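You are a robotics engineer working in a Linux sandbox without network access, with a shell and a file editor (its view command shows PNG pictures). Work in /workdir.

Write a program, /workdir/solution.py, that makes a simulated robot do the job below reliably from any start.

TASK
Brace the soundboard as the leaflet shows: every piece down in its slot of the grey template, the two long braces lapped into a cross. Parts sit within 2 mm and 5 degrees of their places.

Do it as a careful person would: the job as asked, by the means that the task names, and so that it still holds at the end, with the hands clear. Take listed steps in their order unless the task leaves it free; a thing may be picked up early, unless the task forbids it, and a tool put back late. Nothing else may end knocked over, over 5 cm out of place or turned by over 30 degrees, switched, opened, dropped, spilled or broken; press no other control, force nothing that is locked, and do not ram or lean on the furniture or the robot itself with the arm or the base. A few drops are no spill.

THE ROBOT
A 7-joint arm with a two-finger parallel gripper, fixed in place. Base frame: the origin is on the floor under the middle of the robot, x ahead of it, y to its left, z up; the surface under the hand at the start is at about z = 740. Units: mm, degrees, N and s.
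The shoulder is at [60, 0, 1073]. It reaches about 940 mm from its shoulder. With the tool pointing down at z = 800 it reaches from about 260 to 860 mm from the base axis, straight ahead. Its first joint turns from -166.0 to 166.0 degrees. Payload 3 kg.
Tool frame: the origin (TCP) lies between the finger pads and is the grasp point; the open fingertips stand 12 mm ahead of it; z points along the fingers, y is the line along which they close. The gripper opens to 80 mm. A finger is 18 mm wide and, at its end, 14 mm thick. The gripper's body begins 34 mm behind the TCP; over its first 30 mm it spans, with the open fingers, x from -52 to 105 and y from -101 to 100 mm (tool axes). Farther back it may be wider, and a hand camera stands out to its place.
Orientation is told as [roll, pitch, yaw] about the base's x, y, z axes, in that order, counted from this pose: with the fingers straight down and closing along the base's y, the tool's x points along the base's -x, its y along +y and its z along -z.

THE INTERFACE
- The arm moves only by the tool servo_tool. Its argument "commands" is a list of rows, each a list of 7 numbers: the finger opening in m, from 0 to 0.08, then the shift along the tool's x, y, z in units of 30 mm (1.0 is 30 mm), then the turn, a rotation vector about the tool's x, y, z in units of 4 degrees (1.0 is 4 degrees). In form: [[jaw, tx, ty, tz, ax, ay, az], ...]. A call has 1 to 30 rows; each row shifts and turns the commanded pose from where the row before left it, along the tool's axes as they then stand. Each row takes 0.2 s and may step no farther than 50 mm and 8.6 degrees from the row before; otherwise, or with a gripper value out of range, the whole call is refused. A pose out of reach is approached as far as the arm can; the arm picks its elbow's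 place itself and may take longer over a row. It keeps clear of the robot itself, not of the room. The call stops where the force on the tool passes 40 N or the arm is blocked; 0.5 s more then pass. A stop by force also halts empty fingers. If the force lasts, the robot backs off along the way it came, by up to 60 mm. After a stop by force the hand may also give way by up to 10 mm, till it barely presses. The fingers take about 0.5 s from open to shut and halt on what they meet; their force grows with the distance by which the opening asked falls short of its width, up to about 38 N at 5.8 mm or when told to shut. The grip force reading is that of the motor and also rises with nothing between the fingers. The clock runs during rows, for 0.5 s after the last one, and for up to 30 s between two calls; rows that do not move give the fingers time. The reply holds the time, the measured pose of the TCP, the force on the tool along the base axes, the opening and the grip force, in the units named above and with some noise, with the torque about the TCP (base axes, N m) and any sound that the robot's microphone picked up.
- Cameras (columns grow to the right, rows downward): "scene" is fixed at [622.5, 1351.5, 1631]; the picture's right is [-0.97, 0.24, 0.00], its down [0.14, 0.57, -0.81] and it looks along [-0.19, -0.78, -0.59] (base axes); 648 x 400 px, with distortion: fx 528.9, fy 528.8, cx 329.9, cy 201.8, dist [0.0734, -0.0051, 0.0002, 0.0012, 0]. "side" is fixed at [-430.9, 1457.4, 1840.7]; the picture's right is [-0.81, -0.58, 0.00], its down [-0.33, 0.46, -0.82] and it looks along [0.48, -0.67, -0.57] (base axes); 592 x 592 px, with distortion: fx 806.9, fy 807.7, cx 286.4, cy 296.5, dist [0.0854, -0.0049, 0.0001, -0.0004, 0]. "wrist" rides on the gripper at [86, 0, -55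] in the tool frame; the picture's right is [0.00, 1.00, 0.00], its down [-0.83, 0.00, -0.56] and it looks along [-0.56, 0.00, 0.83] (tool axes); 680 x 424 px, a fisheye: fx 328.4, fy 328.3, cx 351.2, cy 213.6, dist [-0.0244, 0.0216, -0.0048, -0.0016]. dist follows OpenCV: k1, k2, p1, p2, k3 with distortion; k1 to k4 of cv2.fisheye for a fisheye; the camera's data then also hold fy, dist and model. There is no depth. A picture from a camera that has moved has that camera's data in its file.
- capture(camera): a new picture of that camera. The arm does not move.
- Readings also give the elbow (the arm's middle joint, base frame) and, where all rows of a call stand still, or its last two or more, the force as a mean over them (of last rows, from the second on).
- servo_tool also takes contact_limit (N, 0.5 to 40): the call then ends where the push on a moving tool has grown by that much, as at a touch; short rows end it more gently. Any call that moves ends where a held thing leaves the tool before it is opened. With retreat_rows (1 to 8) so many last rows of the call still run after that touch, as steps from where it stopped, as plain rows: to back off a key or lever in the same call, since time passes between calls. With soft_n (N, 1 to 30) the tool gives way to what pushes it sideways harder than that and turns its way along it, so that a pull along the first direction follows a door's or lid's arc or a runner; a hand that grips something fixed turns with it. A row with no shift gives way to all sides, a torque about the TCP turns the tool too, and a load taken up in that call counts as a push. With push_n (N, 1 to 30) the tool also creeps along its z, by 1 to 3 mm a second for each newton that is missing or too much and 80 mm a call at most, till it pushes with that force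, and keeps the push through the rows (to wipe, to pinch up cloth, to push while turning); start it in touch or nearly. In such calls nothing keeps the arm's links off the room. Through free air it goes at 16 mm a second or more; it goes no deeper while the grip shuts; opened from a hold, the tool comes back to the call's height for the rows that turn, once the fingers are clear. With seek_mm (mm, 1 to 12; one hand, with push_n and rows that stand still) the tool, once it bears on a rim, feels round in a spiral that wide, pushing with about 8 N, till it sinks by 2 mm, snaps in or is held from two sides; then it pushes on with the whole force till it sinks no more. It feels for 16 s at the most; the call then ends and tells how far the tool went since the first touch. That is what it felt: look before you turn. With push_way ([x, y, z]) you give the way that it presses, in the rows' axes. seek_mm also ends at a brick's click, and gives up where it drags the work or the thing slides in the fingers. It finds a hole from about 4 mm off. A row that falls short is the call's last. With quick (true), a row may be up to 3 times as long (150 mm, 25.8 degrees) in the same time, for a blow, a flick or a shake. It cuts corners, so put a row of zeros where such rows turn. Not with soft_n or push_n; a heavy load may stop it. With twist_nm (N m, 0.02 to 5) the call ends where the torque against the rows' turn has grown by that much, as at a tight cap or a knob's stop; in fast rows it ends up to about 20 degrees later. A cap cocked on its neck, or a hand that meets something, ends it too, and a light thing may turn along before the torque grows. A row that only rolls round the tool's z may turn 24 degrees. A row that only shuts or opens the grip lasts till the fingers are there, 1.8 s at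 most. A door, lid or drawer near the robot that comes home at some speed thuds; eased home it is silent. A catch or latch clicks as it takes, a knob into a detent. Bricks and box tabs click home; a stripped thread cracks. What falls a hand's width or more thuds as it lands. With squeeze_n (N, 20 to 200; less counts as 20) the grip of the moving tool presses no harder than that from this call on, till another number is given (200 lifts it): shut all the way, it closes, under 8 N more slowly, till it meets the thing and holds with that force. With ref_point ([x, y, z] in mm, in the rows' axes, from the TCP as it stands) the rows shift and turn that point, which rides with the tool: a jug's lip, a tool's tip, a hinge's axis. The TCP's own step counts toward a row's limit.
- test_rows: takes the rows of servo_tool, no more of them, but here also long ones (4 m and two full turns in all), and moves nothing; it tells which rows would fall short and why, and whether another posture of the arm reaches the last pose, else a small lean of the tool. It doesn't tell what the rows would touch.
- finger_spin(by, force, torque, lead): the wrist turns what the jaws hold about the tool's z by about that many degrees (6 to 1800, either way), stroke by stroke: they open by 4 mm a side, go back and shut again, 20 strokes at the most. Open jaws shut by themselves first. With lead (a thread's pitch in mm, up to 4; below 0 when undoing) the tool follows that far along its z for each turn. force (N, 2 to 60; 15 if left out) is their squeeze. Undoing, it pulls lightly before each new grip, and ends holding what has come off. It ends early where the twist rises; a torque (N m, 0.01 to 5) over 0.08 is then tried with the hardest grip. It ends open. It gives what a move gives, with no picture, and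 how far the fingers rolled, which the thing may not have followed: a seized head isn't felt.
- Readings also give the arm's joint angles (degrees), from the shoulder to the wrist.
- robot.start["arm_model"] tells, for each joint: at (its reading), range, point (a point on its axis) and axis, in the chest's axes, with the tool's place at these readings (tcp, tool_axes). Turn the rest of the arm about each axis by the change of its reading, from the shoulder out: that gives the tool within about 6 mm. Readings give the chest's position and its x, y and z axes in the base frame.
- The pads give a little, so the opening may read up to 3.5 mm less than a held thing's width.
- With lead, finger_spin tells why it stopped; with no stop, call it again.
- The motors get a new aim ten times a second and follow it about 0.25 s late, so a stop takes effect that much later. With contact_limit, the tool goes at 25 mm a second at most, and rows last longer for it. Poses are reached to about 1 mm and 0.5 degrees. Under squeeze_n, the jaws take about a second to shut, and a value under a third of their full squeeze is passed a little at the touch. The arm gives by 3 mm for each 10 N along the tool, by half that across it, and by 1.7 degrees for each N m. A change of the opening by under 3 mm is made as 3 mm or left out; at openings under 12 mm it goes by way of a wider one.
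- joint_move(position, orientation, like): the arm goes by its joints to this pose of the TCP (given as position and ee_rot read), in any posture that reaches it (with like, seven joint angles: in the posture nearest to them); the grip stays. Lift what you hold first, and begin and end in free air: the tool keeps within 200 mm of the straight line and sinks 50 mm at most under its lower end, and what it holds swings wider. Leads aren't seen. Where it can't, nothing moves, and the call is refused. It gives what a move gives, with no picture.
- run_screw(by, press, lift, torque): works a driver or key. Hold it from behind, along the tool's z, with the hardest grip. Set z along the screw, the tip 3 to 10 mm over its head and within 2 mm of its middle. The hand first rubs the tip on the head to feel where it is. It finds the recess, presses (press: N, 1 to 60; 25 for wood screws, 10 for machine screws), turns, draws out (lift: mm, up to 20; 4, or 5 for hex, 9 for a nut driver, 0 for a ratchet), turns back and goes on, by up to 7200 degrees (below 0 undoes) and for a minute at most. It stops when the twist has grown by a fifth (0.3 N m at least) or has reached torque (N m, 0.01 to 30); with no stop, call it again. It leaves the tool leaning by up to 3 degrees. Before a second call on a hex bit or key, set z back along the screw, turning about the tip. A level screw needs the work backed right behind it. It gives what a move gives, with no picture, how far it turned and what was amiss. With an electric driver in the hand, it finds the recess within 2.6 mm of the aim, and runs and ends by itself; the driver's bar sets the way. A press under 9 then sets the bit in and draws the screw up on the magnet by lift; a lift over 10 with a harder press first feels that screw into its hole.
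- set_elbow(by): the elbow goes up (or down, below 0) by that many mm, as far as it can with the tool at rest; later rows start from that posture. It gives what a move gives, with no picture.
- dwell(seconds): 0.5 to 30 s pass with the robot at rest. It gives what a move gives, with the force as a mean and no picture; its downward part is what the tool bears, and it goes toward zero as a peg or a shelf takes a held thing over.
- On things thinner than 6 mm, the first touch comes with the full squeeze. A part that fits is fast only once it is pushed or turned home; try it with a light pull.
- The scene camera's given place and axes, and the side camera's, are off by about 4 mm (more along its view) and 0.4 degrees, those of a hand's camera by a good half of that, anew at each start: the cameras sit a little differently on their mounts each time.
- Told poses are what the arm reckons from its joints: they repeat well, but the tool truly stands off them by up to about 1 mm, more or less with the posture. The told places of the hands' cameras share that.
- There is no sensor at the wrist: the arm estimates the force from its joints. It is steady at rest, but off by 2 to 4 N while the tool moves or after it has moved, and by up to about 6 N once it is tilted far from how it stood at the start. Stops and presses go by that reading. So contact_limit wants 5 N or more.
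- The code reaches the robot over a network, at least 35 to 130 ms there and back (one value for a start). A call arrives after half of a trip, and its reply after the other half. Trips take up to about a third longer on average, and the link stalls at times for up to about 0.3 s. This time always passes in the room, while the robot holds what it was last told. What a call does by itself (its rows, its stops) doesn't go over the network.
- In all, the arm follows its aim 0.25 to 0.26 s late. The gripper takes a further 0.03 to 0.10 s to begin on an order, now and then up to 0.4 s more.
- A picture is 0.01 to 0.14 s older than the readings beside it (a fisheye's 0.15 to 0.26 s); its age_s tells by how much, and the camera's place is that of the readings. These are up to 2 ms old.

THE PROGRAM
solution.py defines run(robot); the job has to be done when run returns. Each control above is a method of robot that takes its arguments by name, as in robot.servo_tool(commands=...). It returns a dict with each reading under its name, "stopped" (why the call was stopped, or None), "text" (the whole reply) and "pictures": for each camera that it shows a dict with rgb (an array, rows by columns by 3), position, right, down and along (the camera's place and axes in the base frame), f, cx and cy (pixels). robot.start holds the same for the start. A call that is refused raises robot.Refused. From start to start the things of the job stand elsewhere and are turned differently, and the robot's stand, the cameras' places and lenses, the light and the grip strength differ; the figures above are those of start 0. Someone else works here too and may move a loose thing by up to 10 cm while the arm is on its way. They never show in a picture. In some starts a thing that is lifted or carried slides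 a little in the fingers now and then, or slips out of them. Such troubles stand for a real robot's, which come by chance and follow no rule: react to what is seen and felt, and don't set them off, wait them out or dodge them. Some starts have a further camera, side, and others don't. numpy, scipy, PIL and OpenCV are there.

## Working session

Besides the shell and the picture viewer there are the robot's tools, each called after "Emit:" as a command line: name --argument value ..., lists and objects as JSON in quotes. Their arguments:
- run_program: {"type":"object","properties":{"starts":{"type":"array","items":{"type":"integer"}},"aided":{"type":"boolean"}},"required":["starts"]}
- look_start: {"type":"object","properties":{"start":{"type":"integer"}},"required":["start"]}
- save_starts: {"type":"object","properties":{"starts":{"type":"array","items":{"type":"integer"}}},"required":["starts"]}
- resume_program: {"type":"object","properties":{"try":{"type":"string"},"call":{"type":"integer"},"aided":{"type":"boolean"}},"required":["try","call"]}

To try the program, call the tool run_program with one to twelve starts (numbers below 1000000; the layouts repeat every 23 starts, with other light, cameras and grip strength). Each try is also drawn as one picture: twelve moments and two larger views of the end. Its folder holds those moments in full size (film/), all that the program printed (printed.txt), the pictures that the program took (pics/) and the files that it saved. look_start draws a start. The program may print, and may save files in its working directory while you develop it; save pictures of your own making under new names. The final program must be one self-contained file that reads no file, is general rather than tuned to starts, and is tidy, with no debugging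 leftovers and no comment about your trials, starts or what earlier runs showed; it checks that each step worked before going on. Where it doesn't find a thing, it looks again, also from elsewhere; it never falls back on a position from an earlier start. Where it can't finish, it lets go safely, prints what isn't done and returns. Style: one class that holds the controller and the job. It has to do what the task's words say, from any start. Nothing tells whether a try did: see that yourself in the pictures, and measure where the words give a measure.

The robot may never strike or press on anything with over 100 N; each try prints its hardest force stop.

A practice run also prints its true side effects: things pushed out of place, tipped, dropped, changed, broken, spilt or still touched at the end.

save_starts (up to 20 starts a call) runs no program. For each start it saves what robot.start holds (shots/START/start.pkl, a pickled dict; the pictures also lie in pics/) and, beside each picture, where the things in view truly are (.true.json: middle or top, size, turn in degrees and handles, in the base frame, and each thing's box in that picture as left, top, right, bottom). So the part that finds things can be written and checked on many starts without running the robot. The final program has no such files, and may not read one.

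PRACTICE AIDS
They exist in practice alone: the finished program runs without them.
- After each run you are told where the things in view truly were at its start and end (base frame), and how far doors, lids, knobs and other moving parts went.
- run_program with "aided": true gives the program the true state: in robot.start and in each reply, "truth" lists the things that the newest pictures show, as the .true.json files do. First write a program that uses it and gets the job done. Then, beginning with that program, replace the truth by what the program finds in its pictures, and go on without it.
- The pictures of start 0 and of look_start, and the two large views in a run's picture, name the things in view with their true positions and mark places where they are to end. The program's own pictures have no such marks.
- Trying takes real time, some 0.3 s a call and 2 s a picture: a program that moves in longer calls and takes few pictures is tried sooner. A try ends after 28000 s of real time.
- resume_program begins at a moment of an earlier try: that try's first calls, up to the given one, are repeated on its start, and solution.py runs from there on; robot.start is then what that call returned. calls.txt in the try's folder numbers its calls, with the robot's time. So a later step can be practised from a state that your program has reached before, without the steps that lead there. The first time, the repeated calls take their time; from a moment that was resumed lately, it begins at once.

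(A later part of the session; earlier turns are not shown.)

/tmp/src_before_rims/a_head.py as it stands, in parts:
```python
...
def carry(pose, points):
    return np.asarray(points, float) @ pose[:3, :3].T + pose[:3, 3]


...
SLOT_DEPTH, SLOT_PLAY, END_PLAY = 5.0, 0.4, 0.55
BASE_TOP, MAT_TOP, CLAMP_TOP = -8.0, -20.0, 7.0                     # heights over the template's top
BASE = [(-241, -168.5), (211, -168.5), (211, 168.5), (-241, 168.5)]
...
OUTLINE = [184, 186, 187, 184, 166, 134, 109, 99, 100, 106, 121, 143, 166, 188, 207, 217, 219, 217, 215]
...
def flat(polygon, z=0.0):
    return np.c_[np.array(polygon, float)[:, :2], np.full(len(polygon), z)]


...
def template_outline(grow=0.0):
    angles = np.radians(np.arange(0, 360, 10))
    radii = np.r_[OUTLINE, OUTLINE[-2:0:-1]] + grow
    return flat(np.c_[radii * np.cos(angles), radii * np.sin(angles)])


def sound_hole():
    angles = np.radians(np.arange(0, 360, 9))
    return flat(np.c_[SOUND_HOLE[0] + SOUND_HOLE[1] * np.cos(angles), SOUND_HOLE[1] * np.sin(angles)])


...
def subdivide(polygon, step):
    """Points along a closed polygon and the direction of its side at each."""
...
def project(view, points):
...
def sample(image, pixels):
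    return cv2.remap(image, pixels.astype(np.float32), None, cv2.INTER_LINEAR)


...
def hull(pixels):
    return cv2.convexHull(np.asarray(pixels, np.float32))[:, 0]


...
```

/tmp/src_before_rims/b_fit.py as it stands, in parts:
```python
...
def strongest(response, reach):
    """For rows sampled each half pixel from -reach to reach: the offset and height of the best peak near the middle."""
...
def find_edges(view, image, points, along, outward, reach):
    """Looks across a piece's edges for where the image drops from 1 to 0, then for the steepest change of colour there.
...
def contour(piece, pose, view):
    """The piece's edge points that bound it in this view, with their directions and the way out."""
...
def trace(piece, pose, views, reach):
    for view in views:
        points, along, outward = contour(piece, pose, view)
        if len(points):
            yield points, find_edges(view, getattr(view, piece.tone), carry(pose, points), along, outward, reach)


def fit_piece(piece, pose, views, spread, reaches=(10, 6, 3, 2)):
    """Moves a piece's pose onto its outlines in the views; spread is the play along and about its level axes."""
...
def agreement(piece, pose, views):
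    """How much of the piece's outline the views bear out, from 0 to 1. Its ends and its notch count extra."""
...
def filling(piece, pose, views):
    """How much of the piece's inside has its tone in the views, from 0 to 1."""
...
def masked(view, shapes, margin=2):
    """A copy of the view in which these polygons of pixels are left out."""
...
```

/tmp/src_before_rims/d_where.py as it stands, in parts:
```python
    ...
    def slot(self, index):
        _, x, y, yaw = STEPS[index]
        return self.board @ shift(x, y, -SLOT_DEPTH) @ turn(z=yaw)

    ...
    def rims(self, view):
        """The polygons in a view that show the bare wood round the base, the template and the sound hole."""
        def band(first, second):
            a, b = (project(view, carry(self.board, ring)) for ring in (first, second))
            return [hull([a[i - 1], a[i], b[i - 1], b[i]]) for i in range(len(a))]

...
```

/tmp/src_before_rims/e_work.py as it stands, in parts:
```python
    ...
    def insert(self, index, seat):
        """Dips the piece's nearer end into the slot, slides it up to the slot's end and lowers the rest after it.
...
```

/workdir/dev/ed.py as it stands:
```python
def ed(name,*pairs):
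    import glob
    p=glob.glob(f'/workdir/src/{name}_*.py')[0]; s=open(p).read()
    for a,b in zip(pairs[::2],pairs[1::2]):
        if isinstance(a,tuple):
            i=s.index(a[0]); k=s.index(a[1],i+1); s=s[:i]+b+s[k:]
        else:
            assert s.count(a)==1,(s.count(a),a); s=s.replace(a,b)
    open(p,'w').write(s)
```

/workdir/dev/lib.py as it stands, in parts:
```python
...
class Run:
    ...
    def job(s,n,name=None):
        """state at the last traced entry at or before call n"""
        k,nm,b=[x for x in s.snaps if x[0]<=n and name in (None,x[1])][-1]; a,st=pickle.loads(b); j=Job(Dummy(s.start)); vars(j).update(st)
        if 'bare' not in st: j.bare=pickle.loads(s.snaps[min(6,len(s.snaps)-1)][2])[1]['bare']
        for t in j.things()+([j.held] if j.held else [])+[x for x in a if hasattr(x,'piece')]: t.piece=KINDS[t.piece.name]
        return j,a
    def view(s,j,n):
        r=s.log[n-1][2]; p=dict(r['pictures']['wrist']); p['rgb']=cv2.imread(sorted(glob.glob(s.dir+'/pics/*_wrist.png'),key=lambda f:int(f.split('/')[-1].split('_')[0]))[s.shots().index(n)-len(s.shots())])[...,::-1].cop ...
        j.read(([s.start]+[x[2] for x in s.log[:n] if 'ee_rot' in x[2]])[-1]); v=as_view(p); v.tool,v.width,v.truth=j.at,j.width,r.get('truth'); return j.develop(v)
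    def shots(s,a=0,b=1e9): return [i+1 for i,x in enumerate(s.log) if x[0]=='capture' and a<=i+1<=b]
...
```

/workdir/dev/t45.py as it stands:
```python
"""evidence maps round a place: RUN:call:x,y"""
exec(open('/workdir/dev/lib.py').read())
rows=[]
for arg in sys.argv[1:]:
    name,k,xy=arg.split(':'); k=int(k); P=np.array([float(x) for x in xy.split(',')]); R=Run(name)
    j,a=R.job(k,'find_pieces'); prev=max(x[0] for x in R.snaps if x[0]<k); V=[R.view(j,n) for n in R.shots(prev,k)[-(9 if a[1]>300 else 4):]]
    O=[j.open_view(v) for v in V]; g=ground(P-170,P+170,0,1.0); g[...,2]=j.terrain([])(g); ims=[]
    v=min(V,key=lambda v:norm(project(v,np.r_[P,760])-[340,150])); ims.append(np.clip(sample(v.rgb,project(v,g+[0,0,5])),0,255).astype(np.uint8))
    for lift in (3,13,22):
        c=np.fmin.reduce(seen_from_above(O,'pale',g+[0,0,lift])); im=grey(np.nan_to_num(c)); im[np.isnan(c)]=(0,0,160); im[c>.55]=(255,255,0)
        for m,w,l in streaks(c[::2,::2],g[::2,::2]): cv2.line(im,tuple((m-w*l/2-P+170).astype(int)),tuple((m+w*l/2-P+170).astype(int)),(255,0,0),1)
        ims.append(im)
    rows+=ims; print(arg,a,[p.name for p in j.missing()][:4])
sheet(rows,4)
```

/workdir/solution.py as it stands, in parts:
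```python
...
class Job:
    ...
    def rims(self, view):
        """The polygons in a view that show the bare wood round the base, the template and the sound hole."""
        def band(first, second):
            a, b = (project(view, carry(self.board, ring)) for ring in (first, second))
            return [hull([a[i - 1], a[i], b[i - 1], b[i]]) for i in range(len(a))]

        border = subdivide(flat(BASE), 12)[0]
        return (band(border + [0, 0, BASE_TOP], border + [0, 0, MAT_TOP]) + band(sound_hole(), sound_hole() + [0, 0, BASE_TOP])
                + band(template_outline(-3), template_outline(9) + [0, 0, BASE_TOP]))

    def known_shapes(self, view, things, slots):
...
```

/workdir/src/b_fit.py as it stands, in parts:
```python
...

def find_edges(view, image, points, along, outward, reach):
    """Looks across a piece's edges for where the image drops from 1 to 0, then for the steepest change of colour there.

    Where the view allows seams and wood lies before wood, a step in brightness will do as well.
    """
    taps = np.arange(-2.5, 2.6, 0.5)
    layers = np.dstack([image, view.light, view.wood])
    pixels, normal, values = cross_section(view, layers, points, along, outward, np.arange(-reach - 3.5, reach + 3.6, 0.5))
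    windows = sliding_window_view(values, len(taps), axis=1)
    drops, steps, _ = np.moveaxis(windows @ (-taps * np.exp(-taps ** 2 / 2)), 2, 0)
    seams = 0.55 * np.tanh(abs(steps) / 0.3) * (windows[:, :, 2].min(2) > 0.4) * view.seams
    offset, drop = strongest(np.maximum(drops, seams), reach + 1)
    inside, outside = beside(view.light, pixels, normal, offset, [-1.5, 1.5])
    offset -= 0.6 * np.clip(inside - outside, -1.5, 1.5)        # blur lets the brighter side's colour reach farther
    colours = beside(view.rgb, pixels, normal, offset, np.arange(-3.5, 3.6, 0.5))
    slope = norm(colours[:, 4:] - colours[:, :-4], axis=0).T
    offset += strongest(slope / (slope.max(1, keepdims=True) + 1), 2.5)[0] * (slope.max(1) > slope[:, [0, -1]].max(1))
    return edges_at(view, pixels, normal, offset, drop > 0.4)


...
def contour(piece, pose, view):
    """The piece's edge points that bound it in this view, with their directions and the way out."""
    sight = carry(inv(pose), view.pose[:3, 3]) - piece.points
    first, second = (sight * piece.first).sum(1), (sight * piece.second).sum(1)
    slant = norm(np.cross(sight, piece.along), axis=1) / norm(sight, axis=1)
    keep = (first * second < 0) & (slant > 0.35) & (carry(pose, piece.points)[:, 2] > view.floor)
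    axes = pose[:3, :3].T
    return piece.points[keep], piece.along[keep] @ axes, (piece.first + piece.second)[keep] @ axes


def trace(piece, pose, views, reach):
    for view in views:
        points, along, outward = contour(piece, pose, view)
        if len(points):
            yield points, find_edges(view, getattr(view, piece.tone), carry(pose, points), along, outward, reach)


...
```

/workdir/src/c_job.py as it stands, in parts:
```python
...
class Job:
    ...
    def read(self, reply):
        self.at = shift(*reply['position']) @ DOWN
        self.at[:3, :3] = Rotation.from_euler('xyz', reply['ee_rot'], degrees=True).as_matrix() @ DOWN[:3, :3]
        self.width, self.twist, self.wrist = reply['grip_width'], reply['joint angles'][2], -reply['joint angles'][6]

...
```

View /workdir/view/a.png

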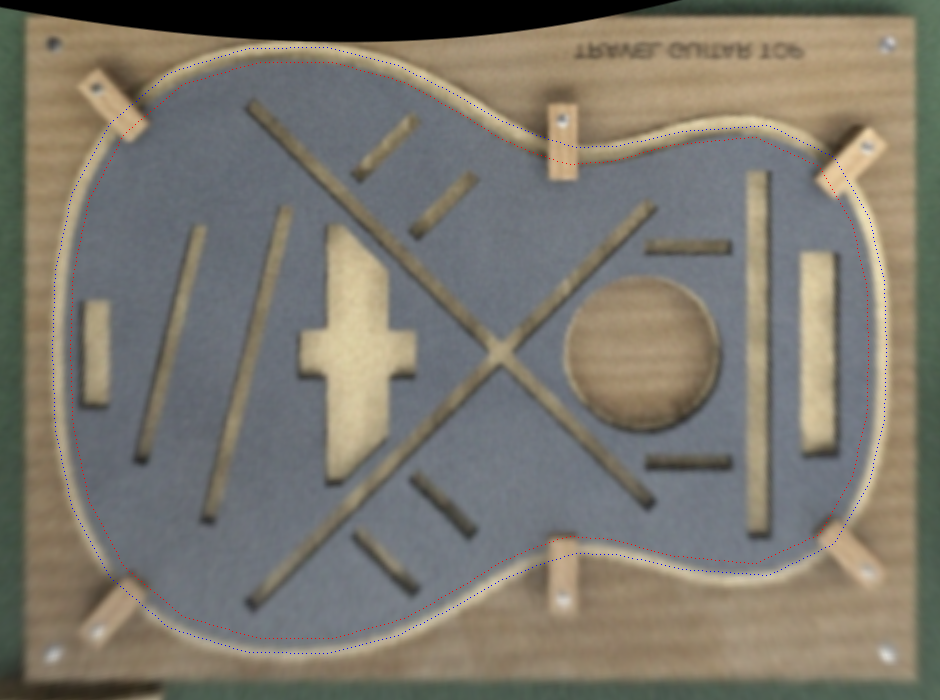

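```bash
cd /workdir; cat > /tmp/a.py <<'E'
exec(open('/workdir/dev/lib.py').read())
deg=np.arange(0,360,5); ang=np.radians(deg); rr=np.arange(-12,22,.25); base=np.interp(deg,np.arange(0,361,10),np.r_[OUTLINE,OUTLINE[-2::-1]])
E=[]
for name in ('039_start132','039_start136','039_start124','039_start135'):
    R=Run(name); j,a=R.job(40,'inspect'); 
    for n in R.shots(0,34)[1:]:
        v=R.view(j,n); r=base[:,None]+rr; P=carry(j.board,np.dstack([r*np.cos(ang)[:,None],r*np.sin(ang)[:,None],0*r])); px=project(v,P)
        w=sample(v.wood,px); ok=sample(v.clear,px).all(1)&(norm(P[:,0]-v.pose[:3,3],axis=1)<420)&(w[:,:8].max(1)<.35)
        eye=carry(inv(j.board),v.pose[:3,3]); ok&=eye[0]*np.cos(ang)+eye[1]*np.sin(ang)<base*.7
        E.append(np.where(ok,base+rr[(w>.5).argmax(1)],np.nan))
m=np.nanmedian(E,0); print(np.round(m[:37],1)); print(np.round(np.r_[m[0],m[:35:-1]],1)); print(np.round(base[:37]))
E
python3 /tmp/a.py 2>/dev/null; grep -n "template_outline" src/*.py | cut -c1-170
```

```text
[184.1 184.8 186.  187.2 187.8 185.8 177.8 177.1 166.1 150.5 133.  118.1 108.4 102.2  92.4  90.5  99.2 101.8 106.2 112.8 121.2 131.2 142.2 153.8 165.  176.2 187.  197.5 205.9 211.9 209.8 217.9 218.1
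 217.5 215.9 216.2 215.5]
[184.1 184.5 186.  186.8 187.5 182.8 178.1 177.  166.1 151.6   nan 118.1 108.5 102.1  92.5  90.8  99.2 101.4 105.9 112.1 120.6 130.6 142.  153.5 164.2 176.  187.1 197.5 206.2 212.8 209.1 218.1 218.4
 217.8 216.2   nan 215.5]
[184. 185. 186. 186. 187. 186. 184. 175. 166. 150. 134. 122. 109. 104.  99. 100. 100. 103. 106. 114. 121. 132. 143. 154. 166. 177. 188. 198. 207. 212. 217. 218. 219. 218. 217. 216. 215.]
src/a_head.py:213:def template_outline(grow=0.0):
src/a_head.py:335:    fill(template_outline(), (0.17, 0.26))
src/a_head.py:345:    paint(plain, template_outline()[:, :2] + 250, 1)
src/c_job.py:178:            for polygon, value in [(flat(BASE, BASE_TOP), 1), (flat(BASE, MAT_TOP), 1), (template_outline(5), 0), (sound_hole(), 1)]:
src/c_job.py:187:        patches = [subdivide(flat(BASE, MAT_TOP) * [1.1, 1.13, 1], 3)[0], subdivide(template_outline(-10), 3)[0],
src/d_where.py:35:            template = np.vstack([part for ring in (template_outline(5), sound_hole()) for part in (ring, ring[:1])])
src/d_where.py:57:                + band(template_outline(-3), template_outline(9) + [0, 0, BASE_TOP]))
```

```bash
cd /workdir; python3 - <<'E'
import sys; sys.path.insert(0,'/workdir/dev')
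from ed import ed
ed('a','''    radii = np.r_[OUTLINE, OUTLINE[-2:0:-1]] + grow
    return flat(np.c_[radii * np.cos(angles), radii * np.sin(angles)])
''','''    points = flat(np.r_[OUTLINE, OUTLINE[-2:0:-1]][:, None] * np.c_[np.cos(angles), np.sin(angles)])
    outward = np.cross(np.roll(points, -1, 0) - np.roll(points, 1, 0), [0, 0, 1])
    return points + grow * outward / norm(outward, axis=1)[:, None]
''','OUTLINE = [184, 186, 187, 184, 166, 134, 109, 99, 100, 106, 121, 143, 166, 188, 207, 217, 219, 217, 215]','OUTLINE = [184, 186, 188, 184, 166, 133, 108, 98, 99, 106, 121, 142, 165, 187, 206, 216, 218, 216, 215]')
ed('d','template_outline(-3), template_outline(9)','template_outline(-1.5), template_outline(10)','template_outline(5), sound_hole())','template_outline(3), sound_hole())')
ed('b','''    solid = cv2.morphologyEx(solid, cv2.MORPH_OPEN, np.ones((2, 2), np.uint8), anchor=(0, 0)) & solid
''','''    solid = cv2.dilate(cv2.erode(solid, np.ones((2, 2), np.uint8), anchor=(0, 0)), np.ones((2, 2), np.uint8), anchor=(1, 1))
''')
E
python3 dev/t47.py 041_start145:606:495,231 041_start138:432:554,316; python3 dev/t45.py 041_start145:606:495,231 041_start138:432:554,316
```

```text
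041_start145:606:495,231 finger brace [495.0, 231.0, 760.0] -11.0 99
   streak [498. 233.] 169 33 -> finger brace[495.21 233.41 764.11] 169.0 0.44
   streak [495. 232.] 168 42 -> finger brace[495.18 233.42 764.11] 168.9 0.44
   streak [495. 232.] 167 40 -> finger brace[495.2  233.41 764.12] 168.9 0.44
   streak [491. 231.] -8 22 -> 0
   streak [498. 233.] 169 33 -> finger brace[495.21 233.41 764.11] 169.0 0.44
  found []
  from truth, rims 1 finger brace[495.17 233.41 764.1 ] -11.0 0.44 [495.17 233.41 758.1 ] [-0.  0. -1.]
  from truth, rims 0 finger brace[495.13 233.7  764.44] -13.1 0.50 [495.13 233.7  758.44] [-0.  0. -1.]
041_start138:432:554,316 finger brace [554.0, 316.0, 764.0] -51.0 23
   streak [563. 307.] 122 19 -> finger brace[552.02 315.63 758.25] 129.1 0.81
   streak [549. 324.] 136 19 -> finger brace[552.02 315.63 758.26] 129.2 0.81
  found ['finger brace[552.02 315.63 758.25] 129.1 0.81']
  from truth, rims 1 finger brace[551.91 315.67 758.09] -51.1 0.77 [554.3  315.32 763.59] [-0.31 -0.26  0.92]
  from truth, rims 0 finger brace[552.08 315.59 758.31] -50.6 0.84 [554.35 315.35 763.86] [-0.28 -0.26  0.93]
041_start145:606:495,231 [array([491.11, 188.97, 740.  ]), 240] ['finger brace']
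041_start138:432:554,316 [array([564.14, 310.66, 739.9 ]), 240] ['finger brace']
```

View /workdir/view/a.png

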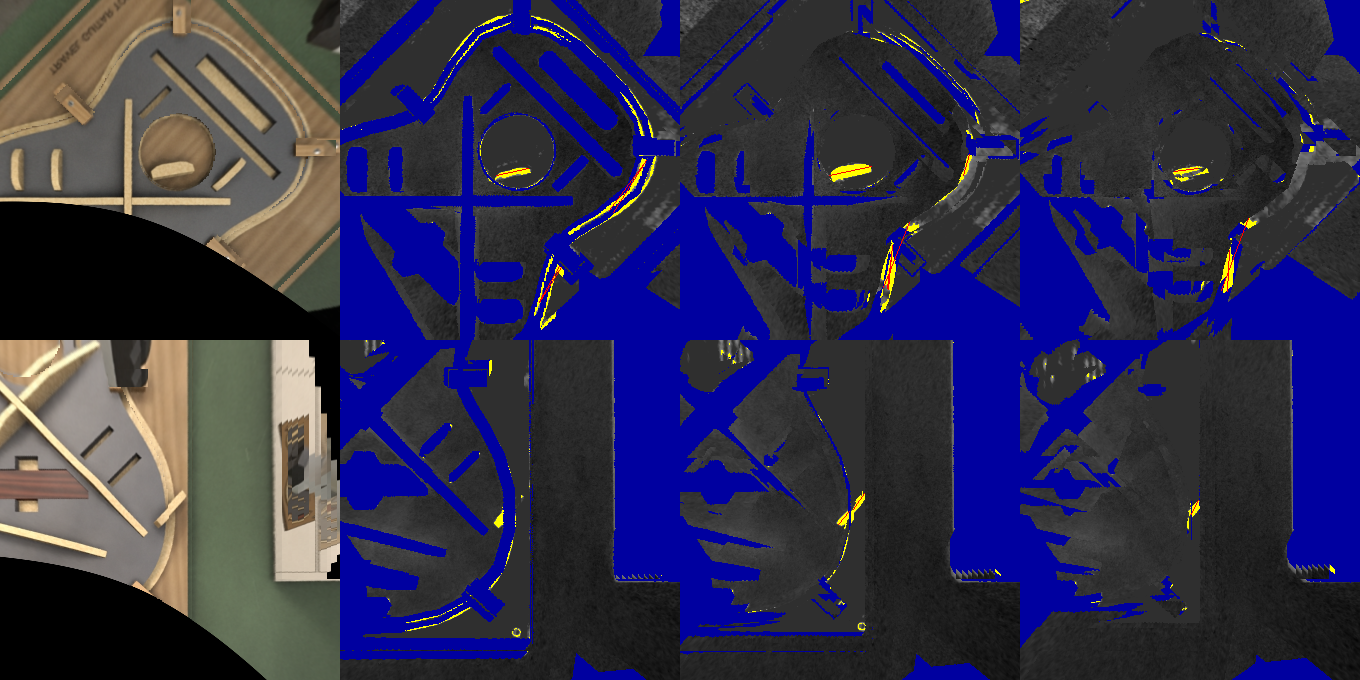

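```bash
cd /workdir; python3 - <<'E'
import sys; sys.path.insert(0,'/workdir/dev')
from ed import ed
ed('d','''        def band(first, second):
            a, b = (project(view, carry(self.board, ring)) for ring in (first, second))
            return [hull([a[i - 1], a[i], b[i - 1], b[i]]) for i in range(len(a))]

        border = subdivide(flat(BASE), 12)[0]
        return (band(border + [0, 0, BASE_TOP], border + [0, 0, MAT_TOP]) + band(sound_hole(), sound_hole() + [0, 0, BASE_TOP])
                + band(template_outline(-1.5), template_outline(10) + [0, 0, BASE_TOP]))
''','''        def band(*rings):
            pixels = project(view, carry(self.board, [flat(*ring) for ring in rings]))
            return [hull(np.vstack([pixels[:, i - 1], pixels[:, i]])) for i in range(pixels.shape[1])]

        border, margin = subdivide(flat(BASE), 12)[0], template_outline(10)
        return (band((border, BASE_TOP), (border, MAT_TOP)) + band((sound_hole(), 0), (sound_hole(), BASE_TOP))
                + band((template_outline(-1.5), 0), (margin, -SLOT_DEPTH), (margin, BASE_TOP)))
''')
ed('b','def find_edges(view, image, points, along, outward, reach):','def find_edges(view, image, points, along, outward, outer, reach):',
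'strongest(np.maximum(drops, seams), reach + 1)','strongest(np.maximum(drops * outer[:, None], seams), reach + 1)',
'''    keep = (first * second < 0) & (slant''','''    outer = first * second < 0
    crease = (first > 0) & (second > 0) & ((piece.first * piece.second).sum(1) < 0.5) & view.seams
    keep = (outer | crease) & (slant''',
'(piece.first + piece.second)[keep] @ axes\n','(piece.first + piece.second * np.where(outer, 1, -1)[:, None])[keep] @ axes, outer[keep]\n',
'''        points, along, outward = contour(piece, pose, view)''','''        points, *ways = contour(piece, pose, view)''','carry(pose, points), along, outward, reach)','carry(pose, points), *ways, reach)')
E
python3 dev/t47.py 041_start145:606:495,231 041_start138:432:554,316; python3 dev/t43.py 025 028 030 039 041 | cut -c1-1500
```

```text
041_start145:606:495,231 finger brace [495.0, 231.0, 760.0] -11.0 99
   streak [498. 233.] 169 33 -> finger brace[496.44 237.22 761.71] 169.2 0.64
  found ['finger brace[496.44 237.22 761.71] 169.2 0.64']
  from truth, rims 1 finger brace[496.44 237.22 761.72] -10.8 0.64 [495.23 231.42 760.81] [-0.11  0.98 -0.15]
  from truth, rims 0 finger brace[496.47 237.2  761.67] -10.7 0.65 [495.28 231.39 760.79] [-0.11  0.98 -0.15]
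041_start138:432:554,316 finger brace [554.0, 316.0, 764.0] -51.0 23
   streak [563. 307.] 122 19 -> finger brace[552.   315.63 758.28] 129.0 0.76
   streak [548. 325.] 128 16 -> finger brace[551.99 315.63 758.27] 129.0 0.76
  found ['finger brace[551.99 315.63 758.27] 129.0 0.76']
  from truth, rims 1 finger brace[551.94 315.64 758.22] -51.1 0.75 [554.27 315.31 763.73] [-0.3  -0.26  0.92]
  from truth, rims 0 finger brace[552.05 315.62 758.36] -50.7 0.83 [554.31 315.36 763.91] [-0.28 -0.25  0.93]
right 545 [0.55 0.78 0.86 0.92]
right but low [('108', 656, 'finger', 0.55), ('110', 66, 'bridge', 0.58)]
there but misfit [('104', 189, 'top-no', 0.68, 9.8, 158), ('108', 111, 'top-no', 0.77, 0.4, 0), ('108', 666, 'finger', 0.67, 2.8, 30), ('109', 60, 'bridge', 0.92, 5.0, 7), ('110', 137, 'top-no', 0.78, 0.5, 0), ('110', 852, 'tail b', 0.92, 1.3, 180), ('138', 424, 'finger', 0.16, 7.7, 70), ('141', 281, 'short ', 0.61, 3.6, 89), ('141', 506, 'finger', 0.8, 4.1, 1), ('141', 756, 'thick ', 0.59, 2.6, 12), ('141', 787, 'tail b', 0.83, 2.6, 0), ('145', 630, 'finger', 0.79, 5.9, 16), ('145', 692, 'finger', 0.88, 5.0, 15), ('150', 107, 'top-no', 0.52, 53.8, 48), ('150', 734, 'tail b', 0.94, 1.5, 180)]
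not there [('101', 372, 'finger', 0.56), ('101', 563, 'finger', 0.52), ('104', 179, 'top-no', 0.42), ('133', 419, 'finger', 0.87)]
```

```bash
cd /workdir; python3 - <<'E'
import sys; sys.path.insert(0,'/workdir/dev')
from ed import ed
ed('b',"'clear': view.clear & (1 - hidden)})","'clear': view.clear & (1 - hidden), 'whole': view})")
ed('e','''        view = masked(view, shapes + (self.rims(view) if index is None or thing.piece.tone == 'pale' else []))
        view.seams = index is None and not self.held
        if index is not None:
            view.floor = self.slot(index)[2, 3] + min(SLOT_DEPTH, thing.piece.height - 1)
        return view
''','''        view.seams = index is None and not self.held
        view.floor = 0.0 if index is None else self.slot(index)[2, 3] + min(SLOT_DEPTH, thing.piece.height - 1)
        return masked(view, shapes + (self.rims(view) if index is None or thing.piece.tone == 'pale' else []))
''')
ed('d','''                    pose = fit_piece(piece, laid, views, spread, reaches)
                    score = agreement(piece, pose, views) * min(filling(piece, pose, views) + 0.1, 1)
''','''                    pose = fit_piece(piece, laid, wholes if tilted else views, spread, reaches)
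                    score = (agreement(piece, pose, views) + agreement(piece, pose, wholes)) / 2
                    score *= min(filling(piece, pose, views) + 0.1, 1)
''','''        reaches = (18, 12''','''        wholes = [view.whole for view in views] if close else views
        reaches = (18, 12''')
E
python3 dev/t47.py 041_start145:606:495,231 041_start138:432:554,316; python3 dev/t43.py 025 028 030 039 041 | cut -c1-1500
```

```text
041_start145:606:495,231 finger brace [495.0, 231.0, 760.0] -11.0 99
   streak [498. 233.] 169 33 -> finger brace[496.47 237.2  761.66] 169.3 0.64
  found ['finger brace[496.47 237.2  761.66] 169.3 0.64']
  from truth, rims 1 finger brace[496.47 237.2  761.67] -10.7 0.64 [495.28 231.39 760.79] [-0.11  0.98 -0.15]
  from truth, rims 0 finger brace[496.47 237.2  761.67] -10.7 0.65 [495.28 231.39 760.79] [-0.11  0.98 -0.15]
041_start138:432:554,316 finger brace [554.0, 316.0, 764.0] -51.0 23
   streak [563. 307.] 122 19 -> finger brace[552.   315.63 758.28] 129.0 0.79
   streak [548. 325.] 128 16 -> finger brace[551.99 315.63 758.27] 129.0 0.79
  found ['finger brace[552.   315.63 758.28] 129.0 0.79']
  from truth, rims 1 finger brace[551.94 315.64 758.22] -51.1 0.78 [554.27 315.31 763.73] [-0.3  -0.26  0.92]
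  from truth, rims 0 finger brace[552.05 315.62 758.36] -50.7 0.84 [554.31 315.36 763.91] [-0.28 -0.25  0.93]
right 548 [0.51 0.73 0.85 0.92]
right but low [('108', 656, 'finger', 0.51), ('108', 666, 'finger', 0.61), ('110', 66, 'bridge', 0.58)]
there but misfit [('108', 111, 'top-no', 0.77, 0.4, 0), ('110', 137, 'top-no', 0.64, 0.5, 0), ('110', 852, 'tail b', 0.92, 1.3, 180), ('127', 158, 'bottom', 0.65, 54.1, 52), ('138', 424, 'finger', 0.15, 7.7, 70), ('141', 281, 'short ', 0.62, 3.6, 89), ('141', 506, 'finger', 0.73, 3.0, 1), ('141', 756, 'thick ', 0.55, 2.6, 12), ('141', 787, 'tail b', 0.83, 2.6, 0), ('145', 692, 'finger', 0.77, 5.0, 15), ('150', 107, 'top-no', 0.55, 65.5, 47), ('150', 734, 'tail b', 0.94, 1.5, 180)]
not there [('101', 372, 'finger', 0.56), ('101', 563, 'finger', 0.52), ('104', 179, 'top-no', 0.4), ('133', 419, 'finger', 0.87)]
```

```bash
cd /workdir; python3 dev/t42.py 039_start127:158 041_start150:107 041_start141:281 041_start141:756
```

```text
039_start127:158 bottom-notched cross brace[351.93 511.73 802.17] -93.6 0.65 agree 0.73 fill 0.94 [355.96 514.3  808.59] [ 0.4  -0.44  0.8 ] ([332.0, 491.0, 766.0], -105.0, 89, [758.0, 775.0])
041_start150:107 top-notched cross brace[352.67 582.35 815.07] 92.0 0.55 agree 0.63 fill 0.93 [356.41 585.5  821.41] [-0.43  0.43  0.79] ([331.0, 586.0, 761.0], -98.0, 85, [740.0, 782.0])
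041_start141:281 short tone bar[265.96 535.78 755.36] 73.4 0.62 agree 0.63 fill 0.88 [264.74 537.15 762.12] [-0.14 -0.22  0.97] ([263.0, 537.0, 759.0], -107.0, 104, [745.0, 772.0])
041_start141:756 thick cross bar[515.27 259.53 764.42] 53.5 0.55 agree 0.61 fill 1.00 [508.44 264.58 764.42] [-0. -1. -0.] ([510.0, 266.0, 766.0], -126.0, 102, [756.0, 776.0])
```

View /workdir/view/a.png

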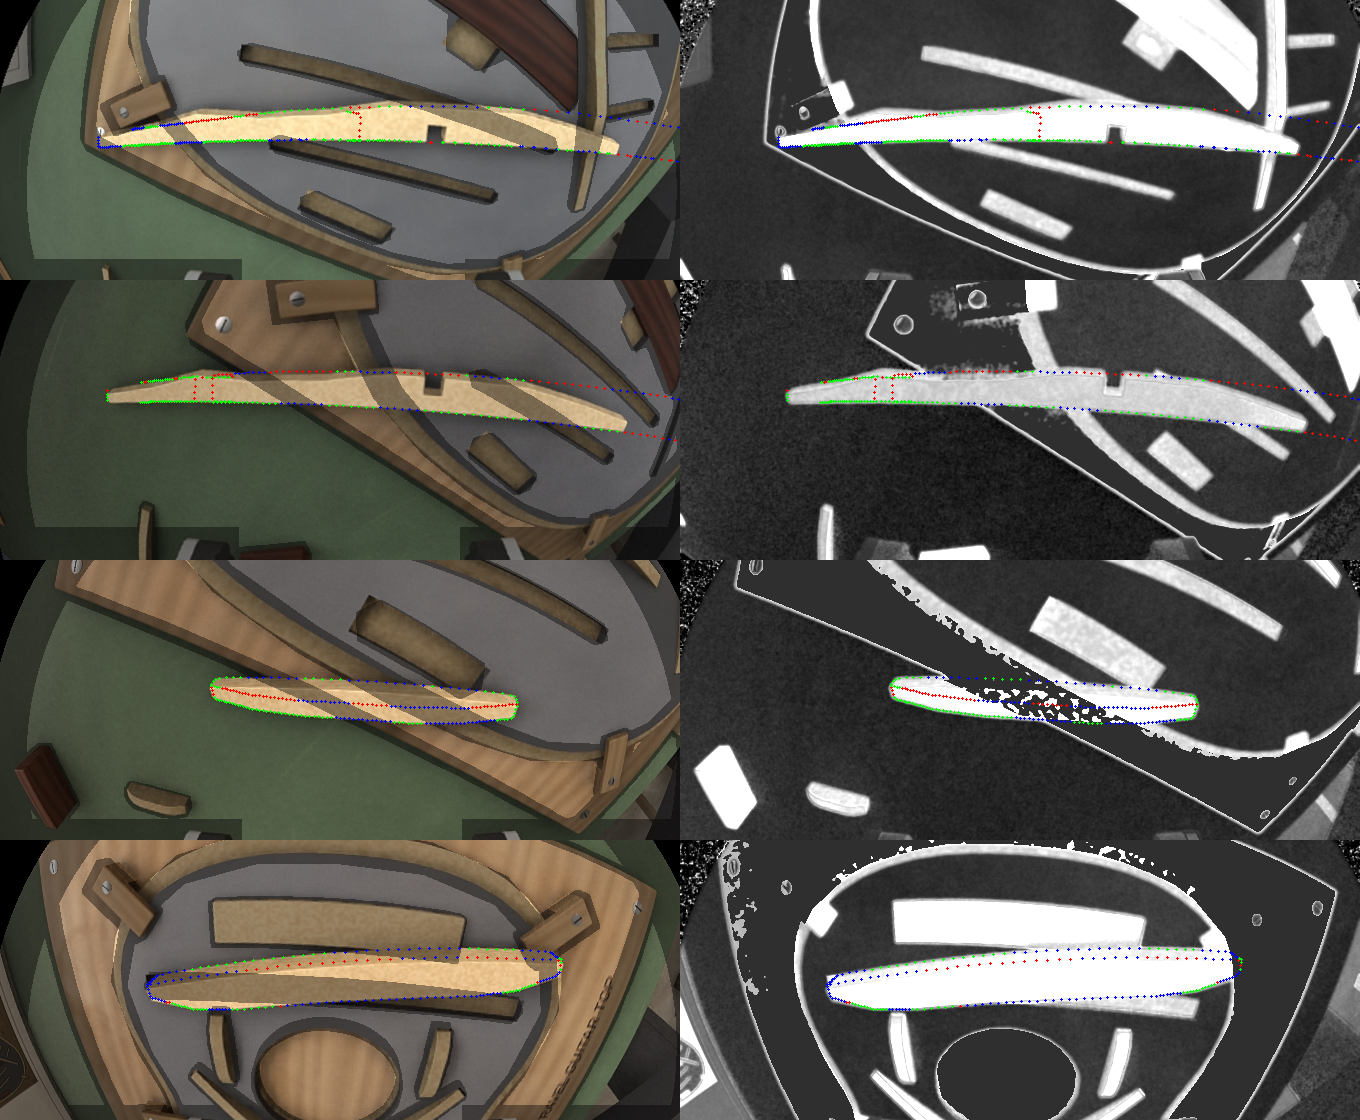

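```bash
cd /workdir; python3 - <<'E'
import sys; sys.path.insert(0,'/workdir/dev')
from ed import ed
ed('b','''def contour(piece, pose, view):
    """The piece's edge points that bound it in this view, with their directions and the way out."""
    sight = carry(inv(pose), view.pose[:3, 3]) - piece.points
''','''def contour(piece, pose, view, creases):
    """The piece's edge points on its outline or plainly creasing it, with their directions, the way across and which they are."""
    sight = carry(inv(pose), view.pose[:3, 3]) - piece.points
    sight /= norm(sight, axis=1)[:, None]
''','''axis=1) / norm(sight, axis=1)
''','''axis=1)
''','(first > 0) & (second > 0) & ((piece.first * piece.second).sum(1) < 0.5) & view.seams','(np.minimum(first, second) > 0.25) & ((piece.first * piece.second).sum(1) < 0.5) & creases',
'contour(piece, pose, view)\n','contour(piece, pose, view, view.seams and reach < 5)\n')
ed('d','''                    score -= 0.05 * np.clip(laid[2, 3] - pose[2, 3] - 0.7, 0, 2) * close
''','''                    rise = (pose - laid)[2] @ [0, 0, piece.height / 2, 1]
                    score -= (0.05 * np.clip(-rise - 0.7, 0, 2) + 0.02 * max(abs(rise) - 6, 0)) * close
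''')
E
python3 dev/t47.py 041_start145:606:495,231 041_start138:432:554,316 | grep found; python3 dev/t43.py 025 028 030 039 041 | cut -c1-1500;  python3 dev/t42.py 039_start127:158 041_start150:107 
```

```text
  found []
  found ['finger brace[551.95 315.66 758.15] 129.0 0.80']
right 550 [0.52 0.73 0.85 0.92]
right but low [('108', 656, 'finger', 0.52), ('110', 66, 'bridge', 0.58)]
there but misfit [('108', 111, 'top-no', 0.78, 0.5, 0), ('110', 137, 'top-no', 0.64, 0.5, 0), ('110', 852, 'tail b', 0.92, 1.3, 180), ('138', 424, 'finger', 0.36, 2.4, 144), ('141', 506, 'finger', 0.72, 3.0, 1), ('141', 756, 'thick ', 0.62, 3.4, 2), ('141', 787, 'tail b', 0.83, 2.6, 0), ('145', 630, 'finger', 0.63, 6.8, 14), ('145', 692, 'finger', 0.7, 7.0, 13), ('150', 734, 'tail b', 0.94, 1.5, 180)]
not there [('t72', 334, 'neck g', 0.37), ('101', 372, 'finger', 0.53), ('101', 563, 'finger', 0.55), ('104', 179, 'top-no', 0.41), ('133', 419, 'finger', 0.87), ('145', 1743, 'finger', 0.46)]
039_start127:158 bottom-notched cross brace[325.22 491.39 765.88] -105.0 0.73 agree 0.83 fill 0.97 [332.95 489.32 765.83] [ 0.04 -1.   -0.01] ([332.0, 491.0, 766.0], -105.0, 89, [758.0, 775.0])
041_start150:107 top-notched cross brace[323.38 586.16 760.5 ] -98.1 0.85 agree 0.87 fill 0.96 [331.3  585.09 760.93] [ 0.12 -0.99  0.05] ([331.0, 586.0, 761.0], -98.0, 85, [740.0, 782.0])
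```

```bash
cd /workdir; cp src/b_fit.py /tmp/b1.py; sed -i 's/find_edges(view, getattr(view, piece.tone), carry/find_edges(view, view.dark if piece.tone == "dark" else view.wood, carry/' src/b_fit.py; python3 dev/t47.py 041_start145:606:495,231 041_start138:432:554,316 | grep "found\|truth"; python3 dev/t43.py 025 028 030 039 041 | cut -c1-1500; python3 dev/t42.py 041_start145:630 041_start145:692 041_start138:424 041_start138:752
```

```text
  found ['finger brace[496.41 237.2  761.7 ] 169.3 0.65']
  from truth, rims 1 finger brace[496.43 237.2  761.68] -10.7 0.65 [495.25 231.38 760.82] [-0.1   0.98 -0.14]
  from truth, rims 0 finger brace[496.43 237.2  761.68] -10.7 0.67 [495.25 231.38 760.82] [-0.1   0.98 -0.14]
  found ['finger brace[551.98 315.63 758.23] 129.0 0.81']
  from truth, rims 1 finger brace[551.88 315.67 758.05] -51.2 0.76 [554.29 315.31 763.53] [-0.31 -0.26  0.91]
  from truth, rims 0 finger brace[552.07 315.6  758.33] -50.7 0.85 [554.33 315.35 763.87] [-0.28 -0.26  0.92]
right 553 [0.33 0.73 0.85 0.92]
right but low [('108', 656, 'finger', 0.33), ('110', 66, 'bridge', 0.58), ('138', 424, 'finger', 0.59)]
there but misfit [('108', 111, 'top-no', 0.78, 0.5, 0), ('108', 666, 'finger', 0.61, 3.0, 2), ('110', 137, 'top-no', 0.64, 0.5, 0), ('110', 852, 'tail b', 0.92, 1.3, 180), ('141', 506, 'finger', 0.75, 2.7, 1), ('141', 787, 'tail b', 0.83, 2.6, 0), ('150', 734, 'tail b', 0.94, 1.5, 180)]
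not there [('t72', 334, 'neck g', 0.37), ('101', 372, 'finger', 0.53), ('101', 563, 'finger', 0.55), ('104', 179, 'top-no', 0.4), ('133', 419, 'finger', 0.87), ('145', 1743, 'finger', 0.49)]
041_start145:630 finger brace[496.71 237.83 760.41] 171.7 0.80 agree 0.88 fill 0.89 [495.7  231.99 759.46] [ 0.16 -0.97 -0.16] ([495.0, 231.0, 760.0], -11.0, 99, [754.0, 767.0])
041_start145:692 finger brace[496.43 237.25 761.49] 171.5 0.89 agree 0.94 fill 0.98 [495.4  231.43 760.47] [ 0.17 -0.97 -0.17] ([495.0, 231.0, 760.0], -11.0, 99, [754.0, 767.0])
041_start138:424 finger brace[552.42 316.   757.3 ] 130.1 0.59 agree 0.78 fill 0.76 [554.67 315.59 762.85] [0.3  0.23 0.93] ([554.0, 316.0, 764.0], -51.0, 23, [752.0, 776.0])
041_start138:752 finger brace[551.93 315.29 757.49] 127.3 0.70 agree 0.85 fill 0.97 [554.47 314.84 762.91] [0.33 0.27 0.9 ] ([554.0, 316.0, 764.0], -51.0, 23, [752.0, 776.0])
```

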